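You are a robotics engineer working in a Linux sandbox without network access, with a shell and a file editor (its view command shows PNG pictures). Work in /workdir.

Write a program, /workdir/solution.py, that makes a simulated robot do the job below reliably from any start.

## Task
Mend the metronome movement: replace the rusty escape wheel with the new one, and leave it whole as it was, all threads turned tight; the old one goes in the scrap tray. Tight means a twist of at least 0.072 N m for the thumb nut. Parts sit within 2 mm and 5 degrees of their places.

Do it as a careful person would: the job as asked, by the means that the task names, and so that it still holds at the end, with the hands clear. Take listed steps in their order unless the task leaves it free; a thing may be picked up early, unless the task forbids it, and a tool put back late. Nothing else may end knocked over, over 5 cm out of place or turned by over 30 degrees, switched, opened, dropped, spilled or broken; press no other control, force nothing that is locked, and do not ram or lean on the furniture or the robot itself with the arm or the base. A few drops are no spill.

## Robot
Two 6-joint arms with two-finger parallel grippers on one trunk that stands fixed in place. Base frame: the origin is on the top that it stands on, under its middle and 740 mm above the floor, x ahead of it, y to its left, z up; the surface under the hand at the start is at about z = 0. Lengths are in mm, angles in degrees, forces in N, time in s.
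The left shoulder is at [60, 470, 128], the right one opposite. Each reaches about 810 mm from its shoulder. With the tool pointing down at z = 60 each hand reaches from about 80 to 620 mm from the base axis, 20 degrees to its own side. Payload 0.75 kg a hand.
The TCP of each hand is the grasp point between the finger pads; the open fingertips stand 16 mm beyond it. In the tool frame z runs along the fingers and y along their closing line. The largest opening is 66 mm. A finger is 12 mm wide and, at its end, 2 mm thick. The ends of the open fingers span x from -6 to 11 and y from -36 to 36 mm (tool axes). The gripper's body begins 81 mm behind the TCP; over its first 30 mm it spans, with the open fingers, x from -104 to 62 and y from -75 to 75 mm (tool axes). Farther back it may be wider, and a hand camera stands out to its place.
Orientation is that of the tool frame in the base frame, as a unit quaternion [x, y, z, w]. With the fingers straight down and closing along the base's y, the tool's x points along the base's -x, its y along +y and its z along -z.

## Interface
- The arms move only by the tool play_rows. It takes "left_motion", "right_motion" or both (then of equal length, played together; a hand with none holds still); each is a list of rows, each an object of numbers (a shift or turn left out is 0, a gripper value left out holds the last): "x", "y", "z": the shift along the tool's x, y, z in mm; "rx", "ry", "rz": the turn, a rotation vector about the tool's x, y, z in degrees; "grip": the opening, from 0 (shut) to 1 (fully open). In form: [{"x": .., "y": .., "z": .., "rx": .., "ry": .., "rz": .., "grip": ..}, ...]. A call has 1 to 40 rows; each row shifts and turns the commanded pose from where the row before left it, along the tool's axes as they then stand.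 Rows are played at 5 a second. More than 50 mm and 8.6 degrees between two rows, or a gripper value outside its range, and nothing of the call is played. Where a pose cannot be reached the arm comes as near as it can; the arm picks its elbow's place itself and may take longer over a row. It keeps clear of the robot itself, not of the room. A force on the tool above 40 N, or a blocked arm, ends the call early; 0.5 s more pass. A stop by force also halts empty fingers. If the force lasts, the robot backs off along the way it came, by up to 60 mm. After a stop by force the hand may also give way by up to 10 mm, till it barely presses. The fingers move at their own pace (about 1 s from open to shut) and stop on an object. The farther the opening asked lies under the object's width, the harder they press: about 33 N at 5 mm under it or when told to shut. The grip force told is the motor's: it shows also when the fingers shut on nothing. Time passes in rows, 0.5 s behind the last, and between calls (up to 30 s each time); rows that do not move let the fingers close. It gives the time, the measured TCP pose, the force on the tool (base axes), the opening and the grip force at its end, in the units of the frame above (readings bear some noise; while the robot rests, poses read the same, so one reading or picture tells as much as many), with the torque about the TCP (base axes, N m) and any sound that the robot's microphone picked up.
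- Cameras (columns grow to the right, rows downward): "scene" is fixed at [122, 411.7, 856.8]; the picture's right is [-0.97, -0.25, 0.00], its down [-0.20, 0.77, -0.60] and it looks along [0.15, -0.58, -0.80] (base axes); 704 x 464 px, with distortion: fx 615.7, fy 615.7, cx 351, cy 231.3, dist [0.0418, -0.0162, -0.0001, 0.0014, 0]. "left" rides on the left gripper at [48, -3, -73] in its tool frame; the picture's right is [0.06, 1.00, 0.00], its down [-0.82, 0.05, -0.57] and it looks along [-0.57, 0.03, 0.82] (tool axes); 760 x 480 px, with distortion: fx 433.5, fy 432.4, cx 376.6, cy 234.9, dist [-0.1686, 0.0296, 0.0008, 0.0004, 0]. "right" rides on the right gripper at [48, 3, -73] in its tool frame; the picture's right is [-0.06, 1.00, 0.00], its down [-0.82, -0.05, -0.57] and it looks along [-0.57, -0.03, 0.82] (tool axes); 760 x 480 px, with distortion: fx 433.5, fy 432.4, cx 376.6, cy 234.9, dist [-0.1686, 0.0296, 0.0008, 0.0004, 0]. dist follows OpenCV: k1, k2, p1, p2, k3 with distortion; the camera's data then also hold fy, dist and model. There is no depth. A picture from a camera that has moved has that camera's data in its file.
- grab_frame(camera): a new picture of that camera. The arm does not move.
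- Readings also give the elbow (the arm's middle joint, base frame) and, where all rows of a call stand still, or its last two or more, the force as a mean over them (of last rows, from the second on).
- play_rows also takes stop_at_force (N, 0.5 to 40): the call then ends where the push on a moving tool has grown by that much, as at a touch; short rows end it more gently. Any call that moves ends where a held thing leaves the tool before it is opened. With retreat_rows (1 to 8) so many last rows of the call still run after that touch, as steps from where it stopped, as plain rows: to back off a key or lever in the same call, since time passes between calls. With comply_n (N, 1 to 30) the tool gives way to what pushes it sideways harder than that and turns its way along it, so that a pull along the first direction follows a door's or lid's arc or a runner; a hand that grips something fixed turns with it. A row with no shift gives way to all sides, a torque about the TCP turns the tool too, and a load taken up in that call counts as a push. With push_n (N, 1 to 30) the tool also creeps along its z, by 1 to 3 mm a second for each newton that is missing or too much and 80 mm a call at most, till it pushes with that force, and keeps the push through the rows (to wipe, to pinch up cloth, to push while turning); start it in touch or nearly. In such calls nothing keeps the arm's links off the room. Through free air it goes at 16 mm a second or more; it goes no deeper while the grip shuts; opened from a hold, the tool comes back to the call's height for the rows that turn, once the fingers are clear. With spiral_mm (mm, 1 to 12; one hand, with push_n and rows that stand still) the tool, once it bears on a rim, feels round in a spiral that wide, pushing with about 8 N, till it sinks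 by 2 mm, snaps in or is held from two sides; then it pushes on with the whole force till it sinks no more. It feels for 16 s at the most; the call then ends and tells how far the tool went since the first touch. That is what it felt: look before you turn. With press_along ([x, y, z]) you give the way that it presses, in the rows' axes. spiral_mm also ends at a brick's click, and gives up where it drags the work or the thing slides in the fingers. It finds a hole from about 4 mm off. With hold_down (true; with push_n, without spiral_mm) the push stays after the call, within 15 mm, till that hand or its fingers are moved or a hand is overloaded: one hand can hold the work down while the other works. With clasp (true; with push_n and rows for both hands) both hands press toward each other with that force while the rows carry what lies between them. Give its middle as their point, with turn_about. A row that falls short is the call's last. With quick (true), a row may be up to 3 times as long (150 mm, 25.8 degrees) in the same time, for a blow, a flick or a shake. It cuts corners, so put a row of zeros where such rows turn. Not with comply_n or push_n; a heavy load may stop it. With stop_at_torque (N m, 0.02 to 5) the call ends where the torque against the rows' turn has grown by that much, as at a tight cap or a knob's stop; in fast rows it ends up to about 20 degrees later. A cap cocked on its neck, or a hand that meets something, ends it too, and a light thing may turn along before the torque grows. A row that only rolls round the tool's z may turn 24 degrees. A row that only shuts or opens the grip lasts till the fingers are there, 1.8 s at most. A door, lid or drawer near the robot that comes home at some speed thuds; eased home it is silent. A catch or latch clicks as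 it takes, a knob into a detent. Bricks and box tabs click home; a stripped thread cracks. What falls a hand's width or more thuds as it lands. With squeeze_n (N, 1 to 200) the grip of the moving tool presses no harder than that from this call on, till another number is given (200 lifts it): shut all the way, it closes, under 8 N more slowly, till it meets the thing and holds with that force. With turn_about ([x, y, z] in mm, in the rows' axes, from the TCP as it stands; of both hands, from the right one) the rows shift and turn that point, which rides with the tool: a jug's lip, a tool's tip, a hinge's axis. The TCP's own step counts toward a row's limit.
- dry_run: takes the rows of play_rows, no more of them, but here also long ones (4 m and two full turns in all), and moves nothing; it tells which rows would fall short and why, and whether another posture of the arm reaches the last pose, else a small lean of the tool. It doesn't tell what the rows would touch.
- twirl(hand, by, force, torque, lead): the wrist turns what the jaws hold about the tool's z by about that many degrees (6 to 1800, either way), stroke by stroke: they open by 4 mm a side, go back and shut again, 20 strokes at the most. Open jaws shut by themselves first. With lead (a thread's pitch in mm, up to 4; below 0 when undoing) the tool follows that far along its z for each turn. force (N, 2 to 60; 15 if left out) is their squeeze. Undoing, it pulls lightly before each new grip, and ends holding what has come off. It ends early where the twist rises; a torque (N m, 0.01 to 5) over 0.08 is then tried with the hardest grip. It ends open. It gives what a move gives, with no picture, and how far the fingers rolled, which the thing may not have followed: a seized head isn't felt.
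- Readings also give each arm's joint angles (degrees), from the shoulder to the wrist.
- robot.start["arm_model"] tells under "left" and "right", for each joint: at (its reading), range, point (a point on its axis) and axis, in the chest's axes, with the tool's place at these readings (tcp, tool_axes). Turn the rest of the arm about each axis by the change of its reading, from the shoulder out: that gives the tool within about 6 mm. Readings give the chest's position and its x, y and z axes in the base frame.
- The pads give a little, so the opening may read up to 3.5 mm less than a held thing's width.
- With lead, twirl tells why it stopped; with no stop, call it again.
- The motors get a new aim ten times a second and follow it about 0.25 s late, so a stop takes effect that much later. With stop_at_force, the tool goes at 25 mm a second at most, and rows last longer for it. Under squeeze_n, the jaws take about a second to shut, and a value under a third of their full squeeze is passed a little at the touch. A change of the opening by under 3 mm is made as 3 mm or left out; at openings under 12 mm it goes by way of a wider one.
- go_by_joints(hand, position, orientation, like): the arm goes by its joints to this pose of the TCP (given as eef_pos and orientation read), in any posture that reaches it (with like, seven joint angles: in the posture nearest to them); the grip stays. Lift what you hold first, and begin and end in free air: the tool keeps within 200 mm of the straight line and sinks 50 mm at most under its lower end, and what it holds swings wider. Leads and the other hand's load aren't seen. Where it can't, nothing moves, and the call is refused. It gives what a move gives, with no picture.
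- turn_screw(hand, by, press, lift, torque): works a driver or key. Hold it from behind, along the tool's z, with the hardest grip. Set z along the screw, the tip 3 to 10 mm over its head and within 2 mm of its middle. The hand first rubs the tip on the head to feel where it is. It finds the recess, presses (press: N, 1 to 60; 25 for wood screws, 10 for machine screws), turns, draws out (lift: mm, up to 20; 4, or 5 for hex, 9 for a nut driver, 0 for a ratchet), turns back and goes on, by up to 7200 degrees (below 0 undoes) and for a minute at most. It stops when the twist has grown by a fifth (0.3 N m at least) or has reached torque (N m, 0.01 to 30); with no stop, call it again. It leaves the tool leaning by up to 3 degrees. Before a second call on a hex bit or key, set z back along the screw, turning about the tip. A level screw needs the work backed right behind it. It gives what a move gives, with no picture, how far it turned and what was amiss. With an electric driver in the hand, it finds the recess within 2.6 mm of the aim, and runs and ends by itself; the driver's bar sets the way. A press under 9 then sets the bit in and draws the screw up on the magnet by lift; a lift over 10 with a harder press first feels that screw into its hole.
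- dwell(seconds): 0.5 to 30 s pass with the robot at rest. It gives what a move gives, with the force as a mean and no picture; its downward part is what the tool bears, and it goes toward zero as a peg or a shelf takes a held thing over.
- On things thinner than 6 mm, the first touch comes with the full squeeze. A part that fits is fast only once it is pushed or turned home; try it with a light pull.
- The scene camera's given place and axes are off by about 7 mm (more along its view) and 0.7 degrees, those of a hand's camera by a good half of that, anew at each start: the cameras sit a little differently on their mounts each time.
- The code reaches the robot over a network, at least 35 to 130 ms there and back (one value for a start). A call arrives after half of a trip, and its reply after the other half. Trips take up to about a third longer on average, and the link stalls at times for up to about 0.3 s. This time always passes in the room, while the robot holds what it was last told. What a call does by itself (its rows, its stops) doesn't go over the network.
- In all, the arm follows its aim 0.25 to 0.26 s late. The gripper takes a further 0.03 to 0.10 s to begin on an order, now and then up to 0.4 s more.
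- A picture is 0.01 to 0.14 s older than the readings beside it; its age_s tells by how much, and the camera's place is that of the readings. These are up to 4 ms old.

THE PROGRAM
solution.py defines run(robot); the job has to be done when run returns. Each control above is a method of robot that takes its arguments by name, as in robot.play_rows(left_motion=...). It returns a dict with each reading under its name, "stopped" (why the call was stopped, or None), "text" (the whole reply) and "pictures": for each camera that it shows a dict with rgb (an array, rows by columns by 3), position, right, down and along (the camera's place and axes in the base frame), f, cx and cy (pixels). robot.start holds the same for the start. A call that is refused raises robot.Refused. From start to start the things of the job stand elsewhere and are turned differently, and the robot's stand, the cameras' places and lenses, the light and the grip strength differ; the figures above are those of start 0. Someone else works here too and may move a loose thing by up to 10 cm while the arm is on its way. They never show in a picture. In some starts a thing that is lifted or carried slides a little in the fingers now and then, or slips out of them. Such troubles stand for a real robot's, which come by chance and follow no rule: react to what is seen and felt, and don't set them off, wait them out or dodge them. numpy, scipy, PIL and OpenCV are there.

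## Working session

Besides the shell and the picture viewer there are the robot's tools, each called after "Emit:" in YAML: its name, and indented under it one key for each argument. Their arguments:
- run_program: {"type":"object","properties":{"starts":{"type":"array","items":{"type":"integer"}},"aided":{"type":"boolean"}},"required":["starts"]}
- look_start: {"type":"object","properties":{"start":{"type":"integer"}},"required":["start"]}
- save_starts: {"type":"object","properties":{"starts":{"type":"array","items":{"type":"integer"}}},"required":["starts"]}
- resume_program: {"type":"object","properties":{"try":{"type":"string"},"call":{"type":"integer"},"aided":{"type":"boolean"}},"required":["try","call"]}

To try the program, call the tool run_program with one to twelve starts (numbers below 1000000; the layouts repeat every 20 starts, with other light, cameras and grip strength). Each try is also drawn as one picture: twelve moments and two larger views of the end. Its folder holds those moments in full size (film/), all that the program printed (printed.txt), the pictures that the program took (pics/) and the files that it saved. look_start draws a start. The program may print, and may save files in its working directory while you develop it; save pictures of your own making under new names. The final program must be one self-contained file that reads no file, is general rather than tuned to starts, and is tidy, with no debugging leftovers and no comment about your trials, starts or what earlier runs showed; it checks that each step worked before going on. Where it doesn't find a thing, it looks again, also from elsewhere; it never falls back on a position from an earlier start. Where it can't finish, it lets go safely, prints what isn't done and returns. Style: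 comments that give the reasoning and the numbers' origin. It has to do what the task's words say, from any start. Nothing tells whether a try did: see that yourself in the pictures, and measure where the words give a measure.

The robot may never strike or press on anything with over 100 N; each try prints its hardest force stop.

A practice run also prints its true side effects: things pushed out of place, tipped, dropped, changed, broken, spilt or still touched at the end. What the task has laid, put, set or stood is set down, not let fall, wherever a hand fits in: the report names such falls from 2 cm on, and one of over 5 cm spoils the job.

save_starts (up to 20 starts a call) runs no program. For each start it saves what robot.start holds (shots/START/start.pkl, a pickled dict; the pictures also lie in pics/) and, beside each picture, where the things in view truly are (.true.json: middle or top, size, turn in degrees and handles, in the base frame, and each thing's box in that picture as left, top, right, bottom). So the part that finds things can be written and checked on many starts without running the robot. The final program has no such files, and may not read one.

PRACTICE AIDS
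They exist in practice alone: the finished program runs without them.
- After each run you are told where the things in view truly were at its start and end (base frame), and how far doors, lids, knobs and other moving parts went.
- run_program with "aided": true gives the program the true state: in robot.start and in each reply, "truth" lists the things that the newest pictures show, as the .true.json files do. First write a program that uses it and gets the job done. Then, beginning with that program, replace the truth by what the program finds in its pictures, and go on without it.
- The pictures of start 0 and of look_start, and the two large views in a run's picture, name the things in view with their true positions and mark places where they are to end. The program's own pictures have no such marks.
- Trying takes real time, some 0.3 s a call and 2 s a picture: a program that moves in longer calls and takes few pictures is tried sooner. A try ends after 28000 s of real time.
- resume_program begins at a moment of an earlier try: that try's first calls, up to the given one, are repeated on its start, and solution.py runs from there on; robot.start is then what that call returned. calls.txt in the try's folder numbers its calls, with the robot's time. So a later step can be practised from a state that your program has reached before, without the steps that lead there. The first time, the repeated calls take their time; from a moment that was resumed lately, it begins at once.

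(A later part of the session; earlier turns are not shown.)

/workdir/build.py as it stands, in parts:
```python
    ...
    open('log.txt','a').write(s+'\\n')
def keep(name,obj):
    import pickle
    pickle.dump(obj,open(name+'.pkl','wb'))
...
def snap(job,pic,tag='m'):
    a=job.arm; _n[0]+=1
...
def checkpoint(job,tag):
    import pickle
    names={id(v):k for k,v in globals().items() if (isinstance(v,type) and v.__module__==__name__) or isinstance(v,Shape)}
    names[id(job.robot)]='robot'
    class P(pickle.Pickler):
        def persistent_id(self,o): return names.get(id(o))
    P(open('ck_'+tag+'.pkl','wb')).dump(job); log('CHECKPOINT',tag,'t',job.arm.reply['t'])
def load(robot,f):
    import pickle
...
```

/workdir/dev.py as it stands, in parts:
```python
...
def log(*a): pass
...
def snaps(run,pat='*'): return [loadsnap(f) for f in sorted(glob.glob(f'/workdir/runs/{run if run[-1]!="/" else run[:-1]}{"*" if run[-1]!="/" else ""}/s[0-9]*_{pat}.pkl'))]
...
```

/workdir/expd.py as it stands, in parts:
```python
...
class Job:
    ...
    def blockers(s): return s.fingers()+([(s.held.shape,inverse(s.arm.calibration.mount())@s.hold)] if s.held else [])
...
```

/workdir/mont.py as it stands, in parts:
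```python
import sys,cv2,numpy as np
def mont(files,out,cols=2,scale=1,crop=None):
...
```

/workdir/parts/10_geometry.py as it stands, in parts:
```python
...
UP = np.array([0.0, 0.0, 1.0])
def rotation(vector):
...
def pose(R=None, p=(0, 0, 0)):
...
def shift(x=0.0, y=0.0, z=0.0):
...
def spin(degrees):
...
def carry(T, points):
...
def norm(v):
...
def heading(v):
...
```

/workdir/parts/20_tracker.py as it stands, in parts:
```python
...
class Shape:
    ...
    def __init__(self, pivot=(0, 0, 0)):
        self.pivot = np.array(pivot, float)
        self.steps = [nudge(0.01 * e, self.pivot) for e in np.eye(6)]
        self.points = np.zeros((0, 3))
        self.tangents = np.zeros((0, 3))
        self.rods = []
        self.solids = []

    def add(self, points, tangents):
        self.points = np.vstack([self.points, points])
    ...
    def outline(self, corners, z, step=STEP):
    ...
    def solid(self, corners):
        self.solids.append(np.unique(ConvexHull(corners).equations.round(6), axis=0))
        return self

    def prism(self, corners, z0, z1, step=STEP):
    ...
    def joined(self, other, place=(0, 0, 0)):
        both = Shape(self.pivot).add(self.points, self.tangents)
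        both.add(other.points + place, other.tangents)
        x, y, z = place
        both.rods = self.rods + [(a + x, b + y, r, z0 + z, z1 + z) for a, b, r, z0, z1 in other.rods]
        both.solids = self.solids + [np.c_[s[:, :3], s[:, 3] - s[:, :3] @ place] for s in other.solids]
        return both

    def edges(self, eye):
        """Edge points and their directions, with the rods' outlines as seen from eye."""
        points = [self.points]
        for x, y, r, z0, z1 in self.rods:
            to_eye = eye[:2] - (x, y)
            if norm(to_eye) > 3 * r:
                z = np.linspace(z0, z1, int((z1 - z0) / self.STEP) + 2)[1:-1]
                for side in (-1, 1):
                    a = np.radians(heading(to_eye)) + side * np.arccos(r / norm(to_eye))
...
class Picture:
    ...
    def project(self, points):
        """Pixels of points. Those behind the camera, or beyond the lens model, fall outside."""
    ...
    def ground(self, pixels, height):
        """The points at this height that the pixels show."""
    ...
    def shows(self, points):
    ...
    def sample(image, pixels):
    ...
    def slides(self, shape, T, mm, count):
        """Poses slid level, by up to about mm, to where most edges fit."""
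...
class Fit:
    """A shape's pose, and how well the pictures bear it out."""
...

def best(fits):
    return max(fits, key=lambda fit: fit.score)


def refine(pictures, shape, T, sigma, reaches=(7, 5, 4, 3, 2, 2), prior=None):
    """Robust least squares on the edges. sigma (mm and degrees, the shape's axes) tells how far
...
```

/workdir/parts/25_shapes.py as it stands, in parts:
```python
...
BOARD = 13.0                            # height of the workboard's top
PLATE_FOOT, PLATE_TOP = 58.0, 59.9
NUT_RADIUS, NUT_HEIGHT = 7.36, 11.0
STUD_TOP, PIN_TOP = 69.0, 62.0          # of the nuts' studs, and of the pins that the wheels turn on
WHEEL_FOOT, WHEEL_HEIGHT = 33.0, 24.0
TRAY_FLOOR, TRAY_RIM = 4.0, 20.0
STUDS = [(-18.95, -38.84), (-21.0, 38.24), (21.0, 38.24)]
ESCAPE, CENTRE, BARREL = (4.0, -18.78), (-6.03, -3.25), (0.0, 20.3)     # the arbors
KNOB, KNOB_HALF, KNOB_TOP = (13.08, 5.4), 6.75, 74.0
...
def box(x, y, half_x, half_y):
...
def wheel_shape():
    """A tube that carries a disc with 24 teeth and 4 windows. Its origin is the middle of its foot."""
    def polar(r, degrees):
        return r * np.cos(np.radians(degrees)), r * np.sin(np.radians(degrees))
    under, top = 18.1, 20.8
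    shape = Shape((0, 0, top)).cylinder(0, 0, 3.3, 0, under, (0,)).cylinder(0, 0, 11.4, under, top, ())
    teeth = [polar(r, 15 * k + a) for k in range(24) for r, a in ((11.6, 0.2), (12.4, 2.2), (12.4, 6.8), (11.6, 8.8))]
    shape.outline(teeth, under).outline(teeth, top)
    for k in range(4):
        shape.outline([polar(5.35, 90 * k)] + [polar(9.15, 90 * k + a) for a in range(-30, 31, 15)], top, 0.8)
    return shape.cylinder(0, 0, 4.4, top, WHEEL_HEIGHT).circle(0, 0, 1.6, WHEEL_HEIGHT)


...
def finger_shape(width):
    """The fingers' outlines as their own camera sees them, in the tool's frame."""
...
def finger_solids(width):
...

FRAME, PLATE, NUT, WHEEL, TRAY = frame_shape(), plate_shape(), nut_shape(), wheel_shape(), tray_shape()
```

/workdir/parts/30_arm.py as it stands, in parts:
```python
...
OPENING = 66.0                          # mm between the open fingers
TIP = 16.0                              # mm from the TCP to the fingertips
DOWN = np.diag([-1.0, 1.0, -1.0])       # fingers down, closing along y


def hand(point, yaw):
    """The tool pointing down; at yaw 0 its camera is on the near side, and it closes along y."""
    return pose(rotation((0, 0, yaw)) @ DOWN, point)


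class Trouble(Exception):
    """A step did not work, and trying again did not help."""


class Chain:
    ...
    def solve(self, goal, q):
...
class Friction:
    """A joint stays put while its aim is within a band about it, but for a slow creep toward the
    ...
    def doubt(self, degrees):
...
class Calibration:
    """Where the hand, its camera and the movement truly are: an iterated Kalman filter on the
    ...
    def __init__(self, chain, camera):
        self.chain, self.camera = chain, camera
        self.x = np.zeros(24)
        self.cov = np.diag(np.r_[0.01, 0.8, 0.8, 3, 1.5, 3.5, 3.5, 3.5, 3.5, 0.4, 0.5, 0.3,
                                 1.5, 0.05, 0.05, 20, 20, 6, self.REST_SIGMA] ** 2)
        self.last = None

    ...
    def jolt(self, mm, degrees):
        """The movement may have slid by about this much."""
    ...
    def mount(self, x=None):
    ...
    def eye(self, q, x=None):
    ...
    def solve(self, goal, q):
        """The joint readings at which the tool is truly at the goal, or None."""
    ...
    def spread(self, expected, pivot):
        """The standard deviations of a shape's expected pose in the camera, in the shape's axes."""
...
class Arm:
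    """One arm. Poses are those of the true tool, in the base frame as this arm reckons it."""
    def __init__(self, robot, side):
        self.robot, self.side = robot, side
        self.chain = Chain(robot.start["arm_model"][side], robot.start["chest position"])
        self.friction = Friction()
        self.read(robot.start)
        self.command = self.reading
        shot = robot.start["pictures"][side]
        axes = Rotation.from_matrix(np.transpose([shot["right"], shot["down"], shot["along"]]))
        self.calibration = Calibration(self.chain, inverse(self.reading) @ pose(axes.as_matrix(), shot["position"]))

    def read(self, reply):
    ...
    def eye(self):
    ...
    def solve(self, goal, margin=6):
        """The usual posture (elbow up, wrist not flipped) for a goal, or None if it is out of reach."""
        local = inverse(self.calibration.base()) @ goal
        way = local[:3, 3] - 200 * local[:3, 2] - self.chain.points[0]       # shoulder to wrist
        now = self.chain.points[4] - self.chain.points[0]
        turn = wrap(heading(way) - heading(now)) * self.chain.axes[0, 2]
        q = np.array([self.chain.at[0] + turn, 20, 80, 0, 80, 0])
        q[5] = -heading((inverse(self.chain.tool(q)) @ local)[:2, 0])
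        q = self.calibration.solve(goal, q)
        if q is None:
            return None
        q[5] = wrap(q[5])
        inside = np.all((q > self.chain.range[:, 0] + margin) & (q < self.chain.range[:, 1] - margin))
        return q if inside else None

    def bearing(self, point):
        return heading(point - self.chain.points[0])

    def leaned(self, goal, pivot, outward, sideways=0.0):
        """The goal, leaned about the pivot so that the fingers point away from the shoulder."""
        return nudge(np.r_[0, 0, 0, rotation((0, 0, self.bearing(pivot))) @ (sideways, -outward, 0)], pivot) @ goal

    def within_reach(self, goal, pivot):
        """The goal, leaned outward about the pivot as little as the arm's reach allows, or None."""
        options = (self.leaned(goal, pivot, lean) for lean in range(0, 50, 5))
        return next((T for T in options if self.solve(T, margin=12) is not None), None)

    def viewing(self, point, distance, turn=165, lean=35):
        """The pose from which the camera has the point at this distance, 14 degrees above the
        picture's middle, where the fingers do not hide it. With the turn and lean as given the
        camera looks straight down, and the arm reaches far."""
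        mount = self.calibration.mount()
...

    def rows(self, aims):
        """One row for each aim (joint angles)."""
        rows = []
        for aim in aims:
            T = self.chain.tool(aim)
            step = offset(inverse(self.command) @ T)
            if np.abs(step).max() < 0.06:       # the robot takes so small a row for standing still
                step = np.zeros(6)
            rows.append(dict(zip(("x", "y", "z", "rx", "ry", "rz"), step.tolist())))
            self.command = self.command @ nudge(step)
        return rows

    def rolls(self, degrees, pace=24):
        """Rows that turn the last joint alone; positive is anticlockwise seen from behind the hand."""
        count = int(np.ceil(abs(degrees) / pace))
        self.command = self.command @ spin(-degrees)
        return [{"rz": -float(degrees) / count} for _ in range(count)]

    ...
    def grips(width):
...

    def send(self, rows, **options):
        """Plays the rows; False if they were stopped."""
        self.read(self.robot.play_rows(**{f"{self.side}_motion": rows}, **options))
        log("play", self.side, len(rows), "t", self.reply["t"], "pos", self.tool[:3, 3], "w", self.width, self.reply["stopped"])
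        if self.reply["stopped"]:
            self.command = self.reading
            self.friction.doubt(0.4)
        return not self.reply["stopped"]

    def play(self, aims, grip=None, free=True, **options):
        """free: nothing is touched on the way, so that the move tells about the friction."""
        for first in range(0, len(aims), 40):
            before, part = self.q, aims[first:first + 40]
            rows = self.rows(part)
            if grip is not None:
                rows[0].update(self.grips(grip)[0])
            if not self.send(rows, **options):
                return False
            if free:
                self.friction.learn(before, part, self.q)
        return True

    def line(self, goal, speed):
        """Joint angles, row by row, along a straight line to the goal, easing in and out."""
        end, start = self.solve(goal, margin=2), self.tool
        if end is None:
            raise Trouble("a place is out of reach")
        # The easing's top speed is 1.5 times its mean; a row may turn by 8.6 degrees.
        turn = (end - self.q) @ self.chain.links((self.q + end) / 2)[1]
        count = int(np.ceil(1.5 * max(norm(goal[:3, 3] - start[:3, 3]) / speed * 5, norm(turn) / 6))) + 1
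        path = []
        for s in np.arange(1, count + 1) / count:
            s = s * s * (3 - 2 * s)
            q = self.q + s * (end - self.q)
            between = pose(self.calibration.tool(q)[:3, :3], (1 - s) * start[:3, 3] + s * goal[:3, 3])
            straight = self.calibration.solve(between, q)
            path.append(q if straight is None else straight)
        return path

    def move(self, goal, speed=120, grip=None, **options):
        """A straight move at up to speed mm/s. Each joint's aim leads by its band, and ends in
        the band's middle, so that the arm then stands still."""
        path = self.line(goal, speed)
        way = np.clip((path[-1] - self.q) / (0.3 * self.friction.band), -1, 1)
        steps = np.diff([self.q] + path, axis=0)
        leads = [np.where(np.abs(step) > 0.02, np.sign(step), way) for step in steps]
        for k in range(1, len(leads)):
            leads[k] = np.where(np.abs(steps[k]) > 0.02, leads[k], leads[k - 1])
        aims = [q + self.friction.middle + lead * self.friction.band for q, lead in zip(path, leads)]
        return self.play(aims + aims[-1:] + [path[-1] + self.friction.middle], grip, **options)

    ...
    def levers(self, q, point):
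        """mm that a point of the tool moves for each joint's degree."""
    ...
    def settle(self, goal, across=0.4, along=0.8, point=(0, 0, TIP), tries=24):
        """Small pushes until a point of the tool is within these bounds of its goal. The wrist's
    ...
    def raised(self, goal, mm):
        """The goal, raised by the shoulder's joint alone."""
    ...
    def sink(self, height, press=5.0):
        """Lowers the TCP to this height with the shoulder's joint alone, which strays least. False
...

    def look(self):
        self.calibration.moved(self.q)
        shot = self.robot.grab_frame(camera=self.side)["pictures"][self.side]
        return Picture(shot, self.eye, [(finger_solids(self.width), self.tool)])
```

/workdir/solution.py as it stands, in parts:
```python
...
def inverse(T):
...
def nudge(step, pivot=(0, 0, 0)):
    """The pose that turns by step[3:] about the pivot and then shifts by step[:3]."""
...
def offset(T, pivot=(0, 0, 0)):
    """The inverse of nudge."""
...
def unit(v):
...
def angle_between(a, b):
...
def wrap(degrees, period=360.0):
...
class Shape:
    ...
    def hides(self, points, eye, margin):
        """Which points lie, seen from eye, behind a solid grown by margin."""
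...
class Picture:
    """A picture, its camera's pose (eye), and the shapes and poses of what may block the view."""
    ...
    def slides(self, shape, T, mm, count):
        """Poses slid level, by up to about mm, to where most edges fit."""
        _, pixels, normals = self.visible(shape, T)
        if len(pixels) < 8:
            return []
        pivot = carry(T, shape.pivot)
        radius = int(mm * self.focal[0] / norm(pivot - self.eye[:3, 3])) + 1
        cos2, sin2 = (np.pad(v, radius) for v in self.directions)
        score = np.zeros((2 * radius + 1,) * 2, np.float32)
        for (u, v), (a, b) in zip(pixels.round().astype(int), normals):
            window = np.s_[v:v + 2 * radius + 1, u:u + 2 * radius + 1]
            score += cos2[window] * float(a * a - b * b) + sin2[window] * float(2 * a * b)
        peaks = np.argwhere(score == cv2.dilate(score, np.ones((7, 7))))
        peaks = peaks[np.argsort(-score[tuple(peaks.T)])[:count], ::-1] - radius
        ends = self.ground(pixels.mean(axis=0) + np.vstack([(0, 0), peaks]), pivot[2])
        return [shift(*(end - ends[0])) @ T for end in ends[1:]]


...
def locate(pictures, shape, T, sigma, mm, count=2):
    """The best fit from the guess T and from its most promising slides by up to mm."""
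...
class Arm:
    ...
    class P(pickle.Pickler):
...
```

View /workdir/pics/a.png

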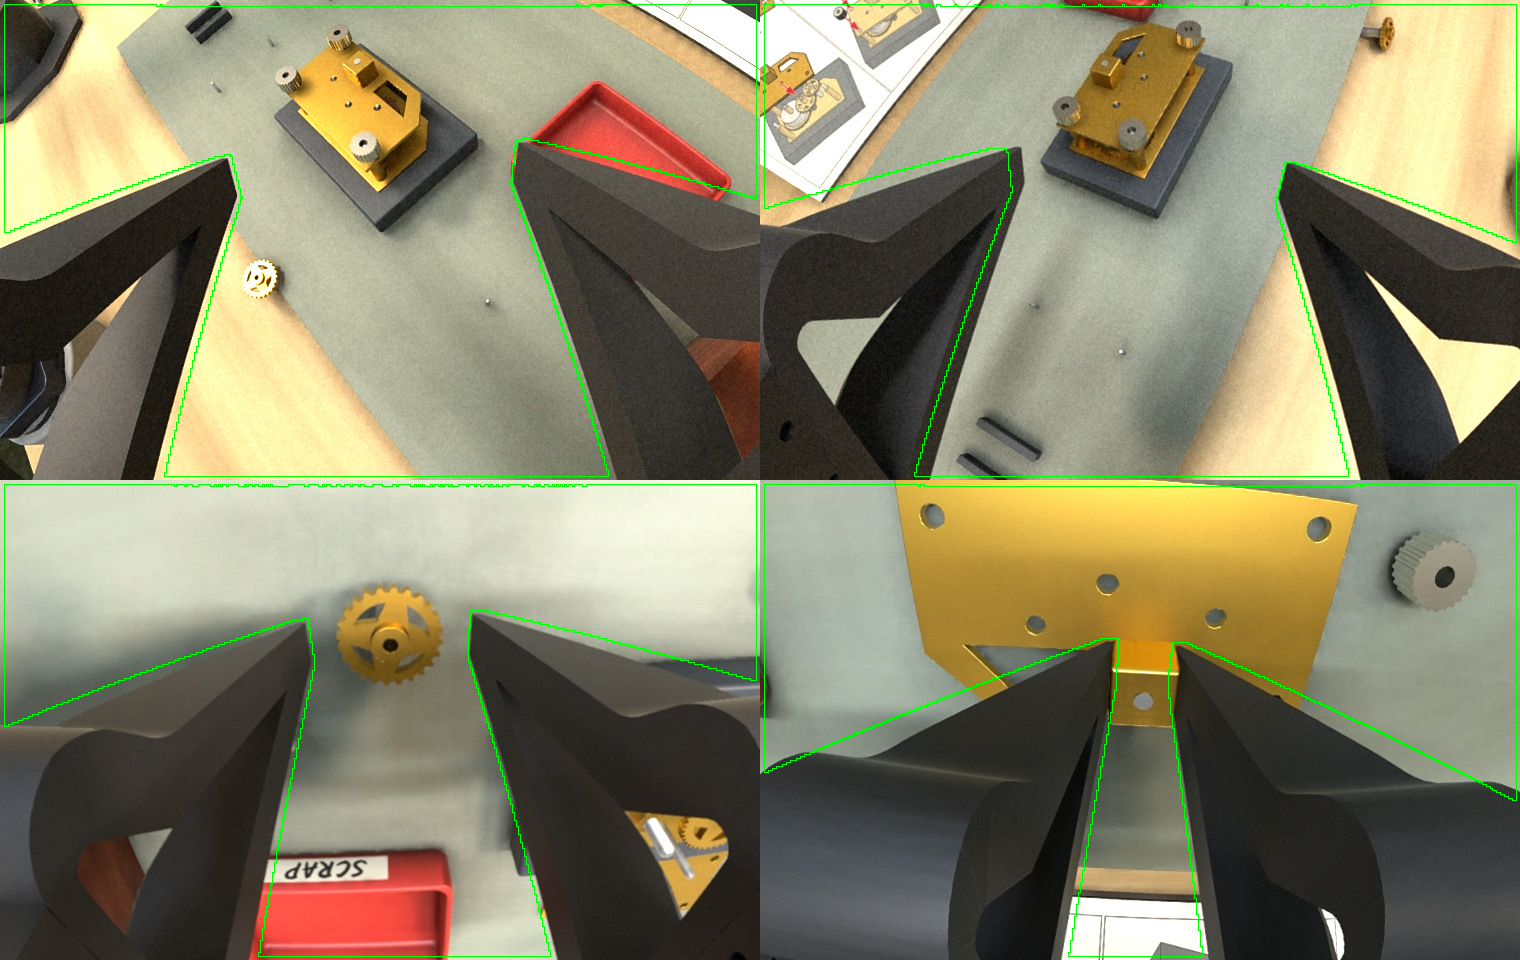

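```bash
cd /workdir; python - <<'E'
s=open('parts/20_tracker.py').read()
s=s.replace('''        self.rods = []
        self.solids = []
''','''        self.rods = []
        self.solids = []
        self.corners = np.zeros((0, 3))
''')
s=s.replace('''        self.solids.append(np.unique(ConvexHull(corners).equations.round(6), axis=0))
''','''        self.solids.append(np.unique(ConvexHull(corners).equations.round(6), axis=0))
        self.corners = np.vstack([self.corners, corners])
''')
s=s.replace('''for s in other.solids]
        return both
''','''for s in other.solids]
        both.corners = np.vstack([self.corners, other.corners + place])
        return both

    def lowest(self, T):
        return carry(T, self.corners)[:, 2].min()

    def distance(self, points):
        """About how near the points come to the solids."""
        return min((points @ planes[:, :3].T + planes[:, 3]).max(axis=1).min() for planes in self.solids)
''')
open('parts/20_tracker.py','w').write(s)
s=open('parts/25_shapes.py').read()
s=s.replace('''    teeth = [polar(r, 15 * k + a)''','''    teeth = [polar(r, 15 * k + a)''')
s=s.replace('''    for k in range(4):
        shape.outline([polar(5.35, 90 * k)] + [polar(9.15, 90 * k + a) for a in range(-30, 31, 15)], top, 0.8)''','''    for window in range(45, 360, 90):
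        shape.outline([polar(5.35, window)] + [polar(9.15, window + a) for a in range(-30, 31, 15)], top, 0.8)''')
s=s.replace('''FRAME, PLATE, NUT''','''def hand_points(width):
    """Points on the fingers' outer edges, and on the camera and the gripper's body."""
    edges = [np.linspace((x0, side * (width / 2 + 1.7), 16), (x1, side * (width / 2 + 25), -35), 12)
             for side in (-1, 1) for x0, x1 in ((8.7, 18.6), (3.7, 0), (-1.2, -20))]
    bulk = [(x, y, -55) for x in (45, 70) for y in (-25, 0, 25)]
    bulk += [(x, y, -81) for x in (-104, -20, 62) for y in (-75, 0, 75)]
    return np.vstack(edges), np.array(bulk, float)


FRAME, PLATE, NUT''')
open('parts/25_shapes.py','w').write(s)
E
cat > parts/40_find.py <<'E'


# --------------------------------------------------------------------------------------
# Finding things: colour suggests places, and the wire model decides.
# --------------------------------------------------------------------------------------

CELL = 2.0                              # mm
# The ground that is searched: from the trunk's foot to as far ahead as the hands reach.
GROUND = np.stack(np.meshgrid(np.arange(100, 500, CELL), np.arange(-450, 450, CELL), BOARD, indexing="ij"), -1)[:, :, 0]


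def blurred(image, sigma):
    return cv2.GaussianBlur(np.float32(image), (0, 0), sigma)


def tints(picture):
    """Log green, log red over green and log green over blue. The last two hardly change with the
    light: board 0 and 0.1, wood 0.15 and 0.3, brass 0.25 and 0.8, tray 1 and 0.1, rust 0.4 and 0.35."""
    red, green, blue = np.moveaxis(blurred(picture.log, 1.0), 2, 0)
    return green, red - green, green - blue


def brass(picture):
    _, redness, yellowness = tints(picture)
    return (yellowness > 0.52) & (redness < 0.48)


def red(picture):
    _, redness, yellowness = tints(picture)
    return (redness > 0.7) & (yellowness < 0.3)


def rust(picture):
    light, redness, yellowness = tints(picture)
    return (np.abs(redness - 0.48) < 0.24) & (np.abs(yellowness - 0.38) < 0.2) & (light < np.median(light))


def knurled(picture):
    """The nuts are as grey as the board, but have edges that run all ways."""
    xx, xy, yy = (blurred(v, 4.0) for v in picture.tensor)
    return (xx + yy) / 2 - np.hypot((xx - yy) / 2, xy) > (0.6 * picture.EDGE) ** 2


def from_above(picture, image):
    """The image laid on the ground, and which cells the picture shows from within half a metre."""
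    points = GROUND.reshape(-1, 3)
    shown = np.linalg.norm(points - picture.eye[:3, 3], axis=1) < 500
    shown[shown] = picture.shows(points[shown])
    shown = cv2.erode(np.uint8(shown).reshape(GROUND.shape[:2]), np.ones((5, 5))) > 0
    return picture.sample(np.float32(image), picture.project(points).reshape(*shown.shape, 2)), shown


def bare_board(picture):
    """Which cells are seen as bare board, and which as something else. The board is the smooth,
    light, greenish grey that fills most of any view near the movement."""
    gx, gy = (cv2.Sobel(blurred(picture.log.mean(axis=2), 1.2), cv2.CV_32F, *d) / 8 for d in ((1, 0), (0, 1)))
    cells, shown = from_above(picture, np.dstack([*tints(picture), cv2.dilate(np.hypot(gx, gy), np.ones((3, 3)))]))
    grey = shown & (cells[..., 1] < 0.09) & (cells[..., 2] < 0.25)
    if grey.sum() < 500:
        return grey & False, grey & False
    usual = np.median(cells[grey], axis=0)
    tint = np.linalg.norm(cv2.medianBlur(cells, 3)[..., 1:3] - usual[1:3], axis=2)
    bare = (tint < 0.1) & (np.abs(cells[..., 0] - usual[0]) < 0.7) & (cells[..., 3] < 0.015 + 1.5 * usual[3])
    return shown & bare, shown & ~bare


class Thing:
    """Something to look for. cue marks the pixels that may show it, tilts are the ways in which it
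    can lie, and turns the turns about its axis that look different."""

    def __init__(self, name, shape, cue, radius, turns, tilts=(0,)):
        self.name, self.shape, self.cue, self.radius = name, shape, cue, radius
        self.turns, self.tilts = turns, tilts
        self.pose = None

    @property
    def middle(self):
        return carry(self.pose, self.shape.pivot)

    def suspects(self, picture):
        """Points on the ground behind patches of the thing's colour and size, the likeliest first."""
        cells, shown = from_above(picture, self.cue(picture))
        size = self.radius / CELL
        patch = blurred(cells * shown, 0.6 * size) - blurred(cells * shown, 1.5 * size)
        peaks = (patch > 0.13) & (patch == cv2.dilate(patch, np.ones((int(2 * size) | 1,) * 2)))
        return GROUND[peaks][np.argsort(-patch[peaks])]

    def guesses(self, picture, point, tilt, ground):
        """Poses at rest at this ground height, in the picture's line of sight to the point."""
        for turn in self.turns if tilt == 0 else range(0, 360, 20):
            T = spin(turn) @ pose(rotation((0, tilt, 0)))
            T[2, 3] = ground - self.shape.lowest(T)
            middle = carry(T, self.shape.pivot)
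            yield shift(*(picture.ground(picture.project(point[None]), middle[2])[0] - middle)) @ T

    def recognise(self, pictures, point, grounds, tilt, sigma, mm):
        """The best fit within about mm of the point. The first picture sifts the guesses."""
        first = pictures[0]
        starts = [start for ground in grounds for guess in self.guesses(first, point, tilt, ground)
                  for start in first.slides(self.shape, guess, mm, 2)]
        fits = sorted((refine([first], self.shape, T, sigma, (5, 3)) for T in starts), key=lambda fit: -fit.score)
        fit = best([refine(pictures, self.shape, fit.T, sigma) for fit in fits[:12]] + [NO_FIT])
        if tilt:
            fit = best(refine(pictures, self.shape, fit.T @ spin(turn), sigma) for turn in self.turns)
        return fit
E
python - <<'E'
s=open('/workdir/parts/20_tracker.py').read()
s=s.replace('''def best(fits):''','''NO_FIT = Fit(np.eye(4), 0, 0, np.zeros((6, 6)))


def best(fits):''')
open('/workdir/parts/20_tracker.py','w').write(s)
E
cat > v.py <<'E'
from dev import *
S=FRAME.joined(PLATE,(0,0,PLATE_FOOT))
for c in STUDS: S=S.joined(NUT,(*c,60))
M=Thing('m',S,brass,45,range(0,360,12)); TR=Thing('t',TRAY,red,48,range(0,180,12)); W=Thing('w',WHEEL,brass,12,np.arange(0,90,7.5),(0,66,160,180)); N=Thing('n',NUT,knurled,9,[0])
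ims=[]
for s in (0,1,2,5,6,9,10,11,13,14,17,19):
    r='026_start%d/'%s; tr={t['name']:t for t in pickle.load(open('runs/'+r+'truth.pkl','rb')) if len(t['size'])==3}; y0=tr['movement frame']['centre'][1]
    for p in snaps(r,'first'):
        t=time.time(); c=M.suspects(p); out=[]
        for q in c[:3]:
            f=M.recognise([p],q,(BOARD,),0,[20,20,15,4,4,8],40); out+=[q[:2],round(f.share,2),f.shown,f.T[:3,3],round(heading(f.T[:2,0])),'|']
        print(s,y0,*out,round(time.time()-t,1))
    B=np.zeros(GROUND.shape[:2],bool); X=B.copy()
    for p in snaps(r,'survey'):
        p.blockers.append((S,p.place)); b,x=bare_board(p); B|=b; X|=x
        print('     tray',TR.suspects(p)[:,:2].tolist(),'wheel',W.suspects(p)[:,:2].tolist(),tr.get('new wheel',{}).get('centre'))
    im=np.zeros((*B.shape,3),np.uint8); im[B]=(0,200,0); im[X]=(0,0,200); im[B&X]=(0,150,200); ims.append(im[::-1,::-1].copy())
mont(ims,'pics/a.png',3,1.2)
E
python v.py
```

```text
0 -30.0 [318.  16.] 0.81 1070 [304.94 -35.36   1.89] 0 | 3.1
0 -30.0 [312. -18.] 0.85 685 [301.34 -32.33   1.83] 0 | 2.6
     tray [[416.0, -152.0]] wheel [[188.0, -66.0]] [181.0, -59.0, 12.0]
     tray [[394.0, -164.0]] wheel [] [181.0, -59.0, 12.0]
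     tray [[382.0, -190.0]] wheel [[188.0, -64.0]] [181.0, -59.0, 12.0]
     tray [] wheel [[190.0, -54.0]] [181.0, -59.0, 12.0]
     tray [] wheel [[190.0, -62.0]] [181.0, -59.0, 12.0]
1 70.0 [332.  64.] 0.81 1041 [319.03  83.9   -7.72] 1 | 3.0
1 70.0 [354.  38.] 0.72 911 [321.12  82.75  -3.3 ] 1 | 2.7
     tray [[390.0, -30.0]] wheel [[190.0, -86.0]] [180.0, -83.0, 12.0]
     tray [[394.0, -74.0]] wheel [[184.0, -84.0]] [180.0, -83.0, 12.0]
     tray [[400.0, -76.0]] wheel [[184.0, -86.0]] [180.0, -83.0, 12.0]
     tray [] wheel [] [180.0, -83.0, 12.0]
2 70.0 [320.  52.] 0.79 1041 [305.53  73.47  -5.12] 1 | 3.0
2 70.0 [336.  30.] 0.71 966 [305.94  75.59  -3.97] 1 | 2.8
     tray [[392.0, -28.0]] wheel [] [215.0, -92.0, 25.0]
     tray [[396.0, -52.0]] wheel [[216.0, -104.0]] [215.0, -92.0, 25.0]
     tray [[402.0, -54.0]] wheel [[224.0, -106.0]] [215.0, -92.0, 25.0]
     tray [] wheel [[214.0, -104.0]] [215.0, -92.0, 25.0]
     tray [] wheel [] [215.0, -92.0, 25.0]
5 70.0 [318.  54.] 0.78 1040 [299.43  76.55  -1.05] 2 | 3.1
5 70.0 [332.  38.] 0.65 1004 [300.14  80.72  -3.96] 2 | 2.9
     tray [[392.0, -34.0]] wheel [[194.0, -104.0]] [187.0, -89.0, 25.0]
     tray [[396.0, -74.0]] wheel [[186.0, -106.0]] [187.0, -89.0, 25.0]
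     tray [[406.0, -78.0]] wheel [[196.0, -110.0]] [187.0, -89.0, 25.0]
     tray [] wheel [] [187.0, -89.0, 25.0]
     tray [] wheel [] [187.0, -89.0, 25.0]
6 70.0 [308.  50.] 0.81 1042 [294.39  65.18 -13.45] 4 | 3.1
6 70.0 [310.  50.] 0.46 980 [289.56  88.33  -4.12] 3 | 3.1
     tray [] wheel [[172.0, -66.0], [340.0, -16.0]] [173.0, -85.0, 8.0]
     tray [[396.0, -76.0]] wheel [[176.0, -70.0]] [173.0, -85.0, 8.0]
     tray [[412.0, -90.0]] wheel [[172.0, -80.0], [364.0, -2.0]] [173.0, -85.0, 8.0]
     tray [] wheel [] [173.0, -85.0, 8.0]
     tray [] wheel [] [173.0, -85.0, 8.0]
9 120.0 [318. 104.] 0.85 1031 [304.2  119.11  -1.44] -2 | 3.0
9 120.0 [332.  66.] 0.72 765 [304.25 116.97   2.85] -1 | 2.6
     tray [[362.0, 12.0]] wheel [[280.0, 12.0]] [279.0, 31.0, 25.0]
     tray [[362.0, -22.0]] wheel [[280.0, 20.0]] [279.0, 31.0, 25.0]
     tray [[366.0, -22.0]] wheel [[282.0, 18.0]] [279.0, 31.0, 25.0]
     tray [[366.0, -10.0]] wheel [[280.0, 16.0]] [279.0, 31.0, 25.0]
10 20.0 [318.  -4.] 0.75 1055 [300.86  28.53  -3.09] 2 | 2.9
10 20.0 [332. -12.] 0.68 1125 [302.54  33.61  -7.39] 2 | 2.9
     tray [[438.0, 22.0]] wheel [] [241.0, -146.0, 25.0]
     tray [[408.0, 46.0]] wheel [[254.0, -174.0]] [241.0, -146.0, 25.0]
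     tray [] wheel [[254.0, -176.0]] [241.0, -146.0, 25.0]
     tray [] wheel [[248.0, -188.0]] [241.0, -146.0, 25.0]
11 20.0 [308. -18.] 0.79 1051 [298.59  17.34  -4.46] -5 | 3.1
11 20.0 [328. -58.] 0.73 1025 [296.18  11.07   4.87] -4 | 2.7
     tray [[374.0, -94.0]] wheel [[274.0, -98.0]] [283.0, -69.0, 25.0]
     tray [[376.0, -134.0]] wheel [[282.0, -86.0]] [283.0, -69.0, 25.0]
     tray [[378.0, -134.0]] wheel [[278.0, -86.0]] [283.0, -69.0, 25.0]
13 70.0 [308.  34.] 0.83 1038 [289.94  63.68   6.15] 0 | 3.1
13 70.0 [314.  20.] 0.74 1087 [282.68  66.49   0.44] -1 | 3.0
     tray [[360.0, -46.0]] wheel [[258.0, -64.0]] [249.0, -49.0, 25.0]
     tray [[376.0, -74.0]] wheel [[250.0, -56.0]] [249.0, -49.0, 25.0]
     tray [[350.0, -52.0]] wheel [[258.0, -56.0]] [249.0, -49.0, 25.0]
14 70.0 [310.  34.] 0.83 1039 [292.71  61.2    1.07] 0 | 2.9
14 70.0 [318.  18.] 0.75 1091 [287.22  63.    -2.05] 0 | 3.0
     tray [[384.0, -36.0]] wheel [[194.0, -94.0]] [198.0, -80.0, 25.0]
     tray [[384.0, -74.0]] wheel [[188.0, -92.0]] [198.0, -80.0, 25.0]
     tray [[392.0, -76.0]] wheel [[198.0, -96.0]] [198.0, -80.0, 25.0]
     tray [[370.0, -52.0]] wheel [[190.0, -98.0]] [198.0, -80.0, 25.0]
17 -30.0 [318.  32.] 0.79 1064 [304.17 -24.18   4.  ] -1 | 3.1
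17 -30.0 [316. -10.] 0.81 663 [302.77 -22.75   4.99] -1 | 2.5
     tray [[402.0, -140.0]] wheel [[238.0, -146.0]] [243.0, -151.0, 25.0]
     tray [[362.0, -150.0]] wheel [[236.0, -138.0]] [243.0, -151.0, 25.0]
     tray [[346.0, -162.0]] wheel [[242.0, -140.0]] [243.0, -151.0, 25.0]
     tray [] wheel [] [243.0, -151.0, 25.0]
19 70.0 [304.  30.] 0.81 1041 [288.58  57.72   1.48] 0 | 3.1
19 70.0 [310.  16.] 0.7 1093 [280.84  60.13  -1.94] -1 | 2.9
     tray [[384.0, -36.0]] wheel [[204.0, 16.0]] [205.0, 33.0, 25.0]
     tray [[386.0, -74.0]] wheel [] [205.0, 33.0, 25.0]
     tray [[390.0, -74.0]] wheel [[204.0, 24.0]] [205.0, 33.0, 25.0]
     tray [[384.0, -66.0]] wheel [] [205.0, 33.0, 25.0]
```

View /workdir/pics/a.png

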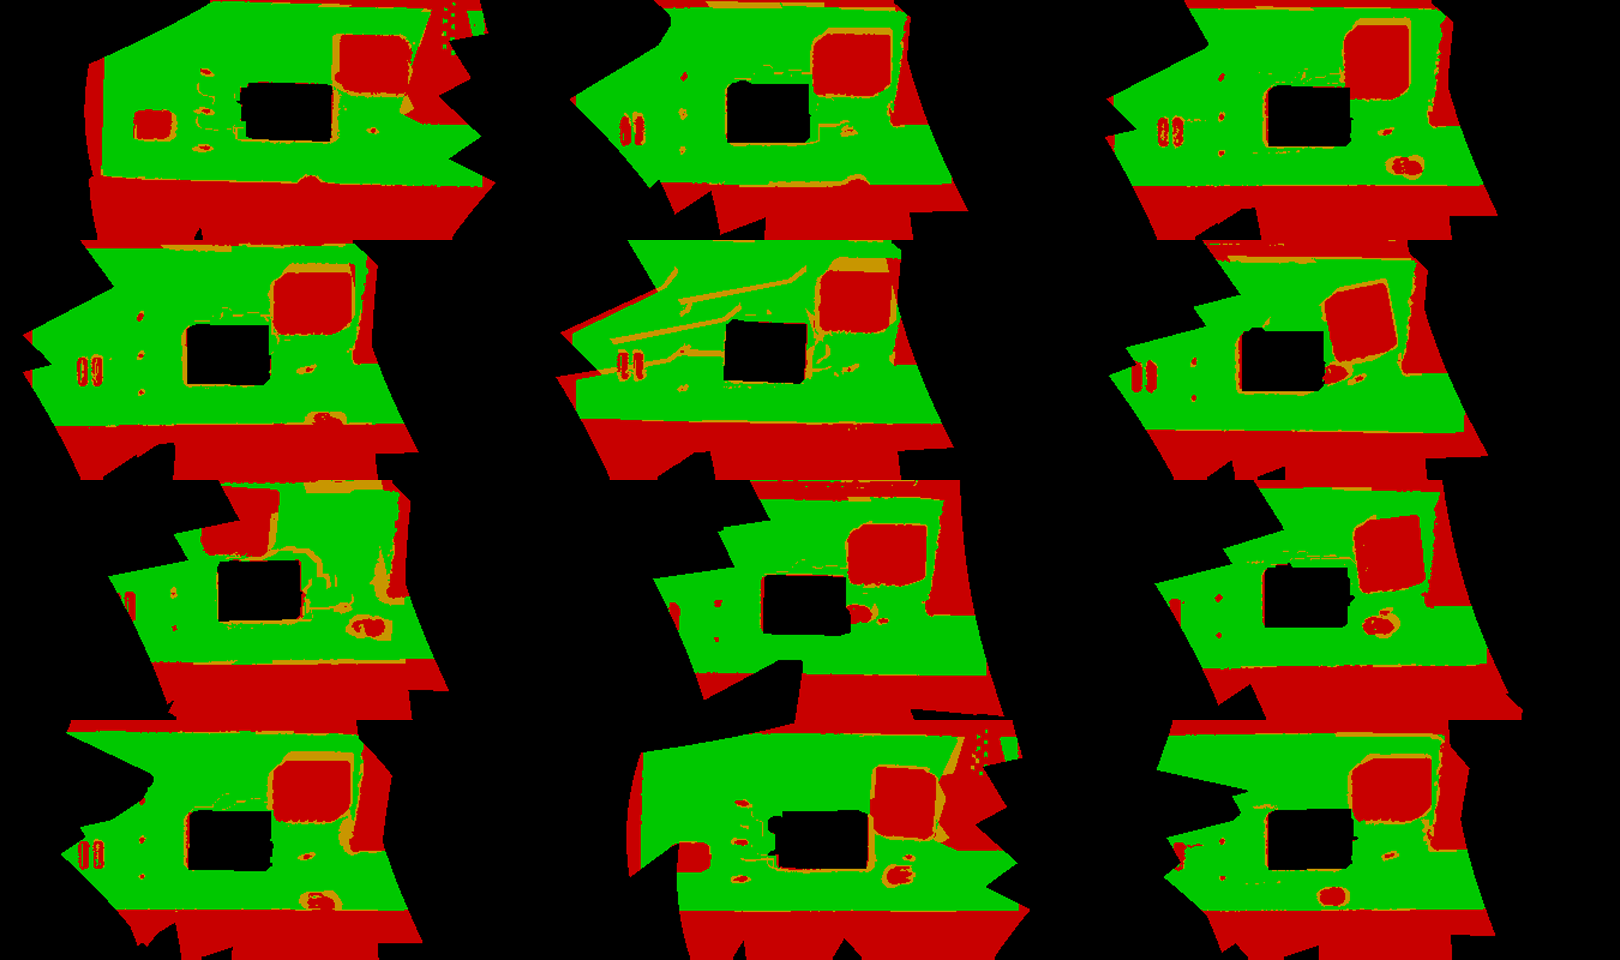

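```bash
cd /workdir; grep -h "^play" runs/023_start3/log.txt | grep -v None | head -3; grep -hE "^    \[" runs/02*/log.txt | sort | uniq -c | sort -rn | head -8 | cut -c1-400; cat > v.py <<'E'
from dev import *
class R: pass
r=R(); r.start=pickle.load(open('shots/3/start.pkl','rb')); arm=Arm(r,'left'); P=arm.chain.points; print(P,arm.chain.end[:3,3])
span=norm(P[2]-P[1])+norm(P[4]-P[2]); drop=norm(arm.chain.end[:3,3]-P[4]); print(span,drop)
for z,d in ((48,590),(48,580),(105,570),(115,570),(80,580),(200,520)):
    p=np.array((60+d*.5,470-d*.866,z)); print(z,d,arm.solve(hand(p,-60),0)[2],span-norm(p+drop*UP-P[1]))
print(r.start.keys()); print(r.start['text'][:1500] if 'text' in r.start else '')
E
python v.py
```

```text
play left 17 t 944.4 pos [262.84 -23.93  76.76] w 14.0 stopped in row 15 (left hand): the torque grew by the amount asked; the commanded pose is now the measured one
play left 17 t 951.8 pos [265.72 -21.03  80.18] w 14.0 stopped in row 2 (left hand): the torque grew by the amount asked; the commanded pose is now the measured one
play left 17 t 956.4 pos [265.6  -19.91  78.74] w 14.0 stopped in row 2 (left hand): the torque grew by the amount asked; the commanded pose is now the measured one
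      6     ["left joints allow a turn about the tool's z of: [170.0, -170.0]"]
      2     ['stopped in row 2 (left hand): the torque grew by the amount asked; the commanded pose is now the measured one']
      1     ['stopped in row 15 (left hand): the torque grew by the amount asked; the commanded pose is now the measured one']
      1     ["left joints allow a turn about the tool's z of: [170.0, -180.0]"]
[[ 59.9 470.   80. ]
 [ 59.9 470.  128. ]
 [153.5 350.4 393.6]
 [272.5 198.3 445.4]
 [332.  122.2 471.3]
 [331.  123.7 366.5]] [330.1 125.  271.6]
605.912993096819 199.7286659445759
48 590 23.92472034446015 3.8509970790768193
48 580 35.477620491588326 13.64771313448
105 570 30.98008603210139 9.108388752524888
115 570 27.2892775326568 6.071089687728204
80 580 27.671324656220374 6.359161927906598
200 520 40.036572367970926 19.162125780869587
dict_keys(['stopped', 'text', 't', 'left_eef_pos', 'left_orientation', 'left_contact_force', 'left_ft_torque', 'left_grip_width', 'left_grip_force', 'left_joint angles', 'left_elbow', 'right_eef_pos', 'right_orientation', 'right_contact_force', 'right_ft_torque', 'right_grip_width', 'right_grip_force', 'right_joint angles', 'right_elbow', 'chest position', 'chest axes', 'pictures', 'arm_model'])
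t: 0.0
left_eef_pos: [330.3, 125.3, 271.5]
left_orientation: [0.002, 1.0, 0.007, -0.004]
left_contact_force: [-0.3, -0.1, -0.4]
left_ft_torque: [-0.01, 0.01, -0.03]
left_grip_width: 65.9
left_grip_force: 0.1
left_joint angles: [52.0, 18.5, 0.0, 56.5, 0.0, 106.0, 51.7]
left_elbow: [153.0, 351.1, 394.1]
right_eef_pos: [301.1, -183.5, 256.3]
right_orientation: [-0.002, 1.0, -0.006, -0.004]
right_contact_force: [0.0, 0.1, 0.2]
right_ft_torque: [0.03, 0.02, 0.01]
right_grip_width: 65.9
right_grip_force: 0.1
right_joint angles: [49.9, 3.8, 0.0, 80.0, -0.1, 97.1, 49.7]
right_elbow: [111.0, -408.9, 423.0]
chest position: [-0.1, -0.0, 128.0]
chest axes: [[1.0, 0.0004, 0.0], [-0.0004, 1.0, 0.0], [0.0, 0.0, 1.0]]
```

```bash
cd /workdir; python - <<'E'
s=open('parts/30_arm.py').read()
def rep(a,b):
    global s
    assert s.count(a)==1,a
    s=s.replace(a,b)
rep('''DOWN = np.diag([-1.0, 1.0, -1.0])       # fingers down, closing along y


def hand(point, yaw):
    """The tool pointing down; at yaw 0 its camera is on the near side, and it closes along y."""
    return pose(rotation((0, 0, yaw)) @ DOWN, point)


class Trouble(Exception):
    """A step did not work, and trying again did not help."""
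''','''PAD = np.array([3.0, 0.0, 12.0])        # the middle of the pads' ends, which hold the small parts
DOWN = np.diag([-1.0, 1.0, -1.0])       # fingers down, closing along y


def hand(point, yaw, pitch=0.0):
    """The tool pointing down. At yaw 0 its camera is on the near side, and it closes along y; a
    pitch about that line raises the camera's side."""
    return pose(rotation((0, 0, yaw)) @ rotation((0, pitch, 0)) @ DOWN, point)


def tilt(T):
    return angle_between(T[:3, 2], UP)


class Trouble(Exception):
    """A step did not work."""
''')
rep('''        self.cov = np.diag(np.r_[0.01, 0.8, 0.8, 3, 1.5, 3.5, 3.5, 3.5, 3.5, 0.4, 0.5, 0.3,''','''        self.cov = np.diag(np.r_[0.01, 0.8, 0.8, 3, 1.5, 3.5, 4, 4, 5, 0.4, 0.5, 0.3,''')
rep('''        self.friction = Friction()
''','''        self.friction = Friction()
        self.seated = self.trained = False      # whether its camera's seat, and all else, is calibrated
''')
rep('''        inside = np.all((q > self.chain.range[:, 0] + margin) & (q < self.chain.range[:, 1] - margin))
        return q if inside else None

    def bearing(self, point):
        return heading(point - self.chain.points[0])
''','''        inside = np.all((q > self.chain.range[:, 0] + margin) & (q < self.chain.range[:, 1] - margin))
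        return q if inside and q[4] > 12 + margin else None       # a straight wrist would spin about

    def bearing(self, point):
        return heading(point - self.chain.points[0])

    def spare(self, point):
        """mm by which the arm could stretch farther, with the upright hand's TCP at the point."""
        _, shoulder, elbow, _, wrist, _ = self.chain.points
        goal = point + norm(self.chain.end[:3, 3] - wrist) * UP
        return norm(elbow - shoulder) + norm(wrist - elbow) - norm(goal - shoulder)

    def yaw_for(self, point, roll):
        """The upright hand's yaw at the point when the last joint stands at this roll."""
        q = self.solve(hand(point, self.bearing(point)), margin=2)
        if q is None:
            raise Trouble("a place is out of reach")
        return self.bearing(point) + roll - q[5]
''')
a=s.index('    def within_reach'); b=s.index('    def rows(')
s=s[:a]+'''    def within_reach(self, goal, pivot=None):
        """The goal, leaned outward about the pivot as little as the arm's reach allows, or None."""
        pivot = goal[:3, 3] if pivot is None else pivot
        options = (self.leaned(goal, pivot, lean) for lean in range(0, 31, 3))
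        return next((T for T in options if self.solve(T, margin=10) is not None), None)

    def viewing(self, point, height, turn=0.0, back=0.2):
        """A pose at this height from which the camera sees the point, or None. The camera looks
        forward by 35 degrees, so the hand stays back by a share of its height."""
        goal = hand((*point[:2], height), self.bearing(point) + turn) @ shift(back * (height - point[2]))
        return self.within_reach(goal, point)

'''+s[b:]
a=s.index('    def rolls('); b=s.index('    def play(')
s=s[:a]+'''    def send(self, rows, **options):
        """Plays the rows; False if they ended at a torque that was asked for."""
        try:
            self.read(self.robot.play_rows(**{f"{self.side}_motion": rows}, **options))
        except self.robot.Refused as refusal:
            self.command = self.reading
            raise Trouble(f"a move was refused: {refusal}")
        stopped = self.reply["stopped"]
        log("play", self.side, len(rows), "t", self.reply["t"], "pos", self.tool[:3, 3], "w", self.width, odd(self.reply))
        if stopped or "commanded pose is now" in self.reply["text"]:
            self.command = self.reading
            self.friction.doubt(0.4)
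        if stopped and "torque grew" not in stopped:
            raise Trouble(stopped)
        return not stopped

    def open(self, width):
        self.send([{"grip": float(min(width / OPENING, 1))}])

    def shut(self, newtons):
        self.send([{"grip": 0.0}], squeeze_n=newtons)

'''+s[b:]
rep('''    def play(self, aims, grip=None, free=True, **options):''','''    def play(self, aims, width=None, free=True, **options):''')
rep('''            if grip is not None:
                rows[0].update(self.grips(grip)[0])''','''            if width is not None:
                rows[0]["grip"] = float(min(width / OPENING, 1))''')
rep('''        end, start = self.solve(goal, margin=2), self.tool
''','''        end, start = None if goal is None else self.solve(goal, margin=2), self.tool
''')
rep('''    def move(self, goal, speed=120, grip=None, **options):''','''    def move(self, goal, speed=120, width=None, **options):''')
rep('''[path[-1] + self.friction.middle], grip, **options)''','''[path[-1] + self.friction.middle], width, **options)''')
a=s.index('    def look(self):')
s=s[:a]+'''    def twist(self, centre, roll, pace=22, press=0.0, **options):
        """Turns the last joint to this roll, by pace degrees a row. The wrist keeps the pads' middle,
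        which lies off that joint's axis, on the upright line through centre; press is in degrees of
        the shoulder. False if a torque ended it."""
        friction, q, aims = self.friction, self.q.copy(), []
        J = self.levers(q, PAD)[:2, 3:5]
        bias = friction.middle + (0, press, 0, 0, 0, 0)
        for q[5] in np.linspace(q[5], roll, int(abs(roll - q[5]) / pace) + 3)[1:]:
            step = np.linalg.solve(J, (centre - carry(self.calibration.tool(q), PAD))[:2])
            q[3:5] += step
            aims.append(q + bias + np.r_[0, 0, 0, 0.5 * friction.band[3:5] * np.clip(step / 0.1, -1, 1), 0])
        return self.play(aims + [q + bias], quick=pace > 8, **options)

    def look(self, blockers=()):
        self.calibration.moved(self.q)
        shot = self.robot.grab_frame(camera=self.side)["pictures"][self.side]
        if not self.seated:
            self.find_fingers(Picture(shot, self.eye))
        return Picture(shot, self.eye, [(finger_solids(self.width), self.tool), *blockers])

    def find_fingers(self, picture):
        """Calibrates the camera's seat, which may be 15 mm off, on the fingers that it sees."""
        fingers, calibration = finger_shape(self.width), self.calibration
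        fit = best(locate([picture], fingers, self.tool @ shift(z=z), (4, 4, 5, 0.5, 0.5, 0.3), 16)
                   for z in range(-18, 19, 3))
        log("seat", fit.share)
        if fit.share > 0.8:
            calibration.learn(lambda x: picture.eye @ inverse(calibration.mount(x)), fit, fingers.pivot,
                              (0.05, 0.05, 0.2, 0.2, 0.2, 0.2))
            self.seated = True
'''
open('parts/30_arm.py','w').write(s)
s=open('parts/40_find.py').read()
rep("np.ones((5, 5))","np.ones((7, 7))")
open('parts/40_find.py','w').write(s)
s=open('build.py').read()
rep("def keep(name,obj):","""def odd(reply):
    return [l for l in reply['text'].split('\\\\n') if l and not l.startswith(('left_','right_','chest','t:','left joints','right joints'))] or ''
def keep(name,obj):""")
rep("isinstance(v,Shape)}","isinstance(v,Shape) or k in ('brass','red','rust','knurled')}")
open('build.py','w').write(s)
E
cat > parts/50_bench.py <<'E'


# --------------------------------------------------------------------------------------
# The bench: what is where, and how a hand gets about, looks, picks up and puts down.
# --------------------------------------------------------------------------------------

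TRAVEL = 118.0      # TCP height at which a held wheel clears the nuts, and the fingers the case
HOVER = 105.0       # the highest that the TCP must stand upright over the movement
UPRIGHT = 12.0      # degrees within which a part counts as standing; a wheel tips at 11


class Part(Thing):
    """A part that comes out of the movement. home is its place there, and tip the height of the pin
    that it goes on. The pads hold it at its point grip, across width, with squeeze; over the
    movement the hand has one of the yaws."""

    def __init__(self, *thing, home, tip, grip, width, squeeze, yaws, fitted=True):
        super().__init__(*thing)
        self.home, self.tip, self.grip = np.array(home, float), tip, np.array(grip, float)
        self.width, self.squeeze, self.yaws = width, squeeze, yaws
        self.round = len(self.tilts) > 1
        self.at = self.home.copy() if fitted else None       # where it now is in the movement

    @property
    def fitted(self):
        return self.at is not None

    def grasp(self, yaw, pitch=0.0):
        """The tool's pose that holds it, with the fingertips 2 mm clear of what it lies on."""
        tool = hand(carry(self.pose, self.grip), yaw, pitch) @ shift(*-PAD)
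        lowest = carry(tool, hand_points(self.width)[0])[:, 2].min()
        return shift(z=max(self.shape.lowest(self.pose) + 2 - lowest, 0)) @ tool


class Bench:
    """The things, the arm that is at work, and what it holds."""

    def __init__(self, robot):
        self.robot = robot
        self.arms = [Arm(robot, side) for side in ("left", "right")]
        self.arm = self.arms[0]
        self.held = self.hold = None            # the held part, and its pose in the tool's frame
        # The nuts are gripped clear of the plate, the wheels by their rims at the one yaw (and its
        # opposite) that leaves the fingers room, and the plate by its square knob.
        self.nuts = [Part(f"thumb nut {k + 1}", NUT, knurled, 9, [0], (0, 90, 180), home=(*stud, NUT_FOOT),
                          tip=STUD_TOP, grip=(0, 0, 6.5), width=14.5, squeeze=15, yaws=range(0, 360, 15))
                     for k, stud in enumerate(STUDS)]
        self.plate = Part("the front plate", PLATE, brass, 38, range(0, 360, 12), home=(0, 0, PLATE_FOOT),
                          tip=STUD_TOP, grip=(*KNOB, 9), width=13.5, squeeze=30, yaws=(0, 180, 90, -90))
        self.old, self.new = (
            Part(name, WHEEL, cue, 12, np.arange(0, 90, 7.5), (0, 66, 160), home=(*ESCAPE, WHEEL_FOOT), tip=PIN_TOP,
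                 grip=(0, 0, 19), width=23, squeeze=20, yaws=(-65, 115), fitted=cue is rust)
            for name, cue in (("the rusty wheel", rust), ("the new wheel", brass)))
        self.parts = [*self.nuts, self.plate, self.old, self.new]
        self.tray = Thing("the scrap tray", TRAY, red, 48, range(0, 180, 12))
        self.movement = Thing("the movement", FRAME, brass, 45, range(0, 360, 12))
        self.around = (self.arms[0].tool[:3, 3] + self.arms[1].tool[:3, 3]) / 2 * (1, 1, 0)

    # ---- Getting about

    def travel(self, goal, width=None):
        """Up, across and down to the goal."""
        arm = self.arm
        self.rise()
        if goal is not None and goal[2, 3] < TRAVEL - 15:
            arm.move(arm.within_reach(shift(z=TRAVEL - goal[2, 3]) @ goal), 200, width)
        arm.move(goal, 200 if arm.tool[2, 3] < goal[2, 3] + 15 or goal[2, 3] > TRAVEL else 120, width)

    def rise(self):
        arm = self.arm
        if arm.tool[2, 3] < TRAVEL - 16:
            arm.move(arm.within_reach(shift(z=TRAVEL - arm.tool[2, 3]) @ arm.tool))

    def park(self):
        """High and to its own side, out of the other arm's way and view."""
        self.travel(hand((300, np.copysign(330, self.arm.chain.points[0, 1]), 250), 0), OPENING)

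    def use(self, arm):
        if arm is not self.arm:
            self.park()
            self.arm = arm
            self.find_movement()

    def arm_for(self, *points):
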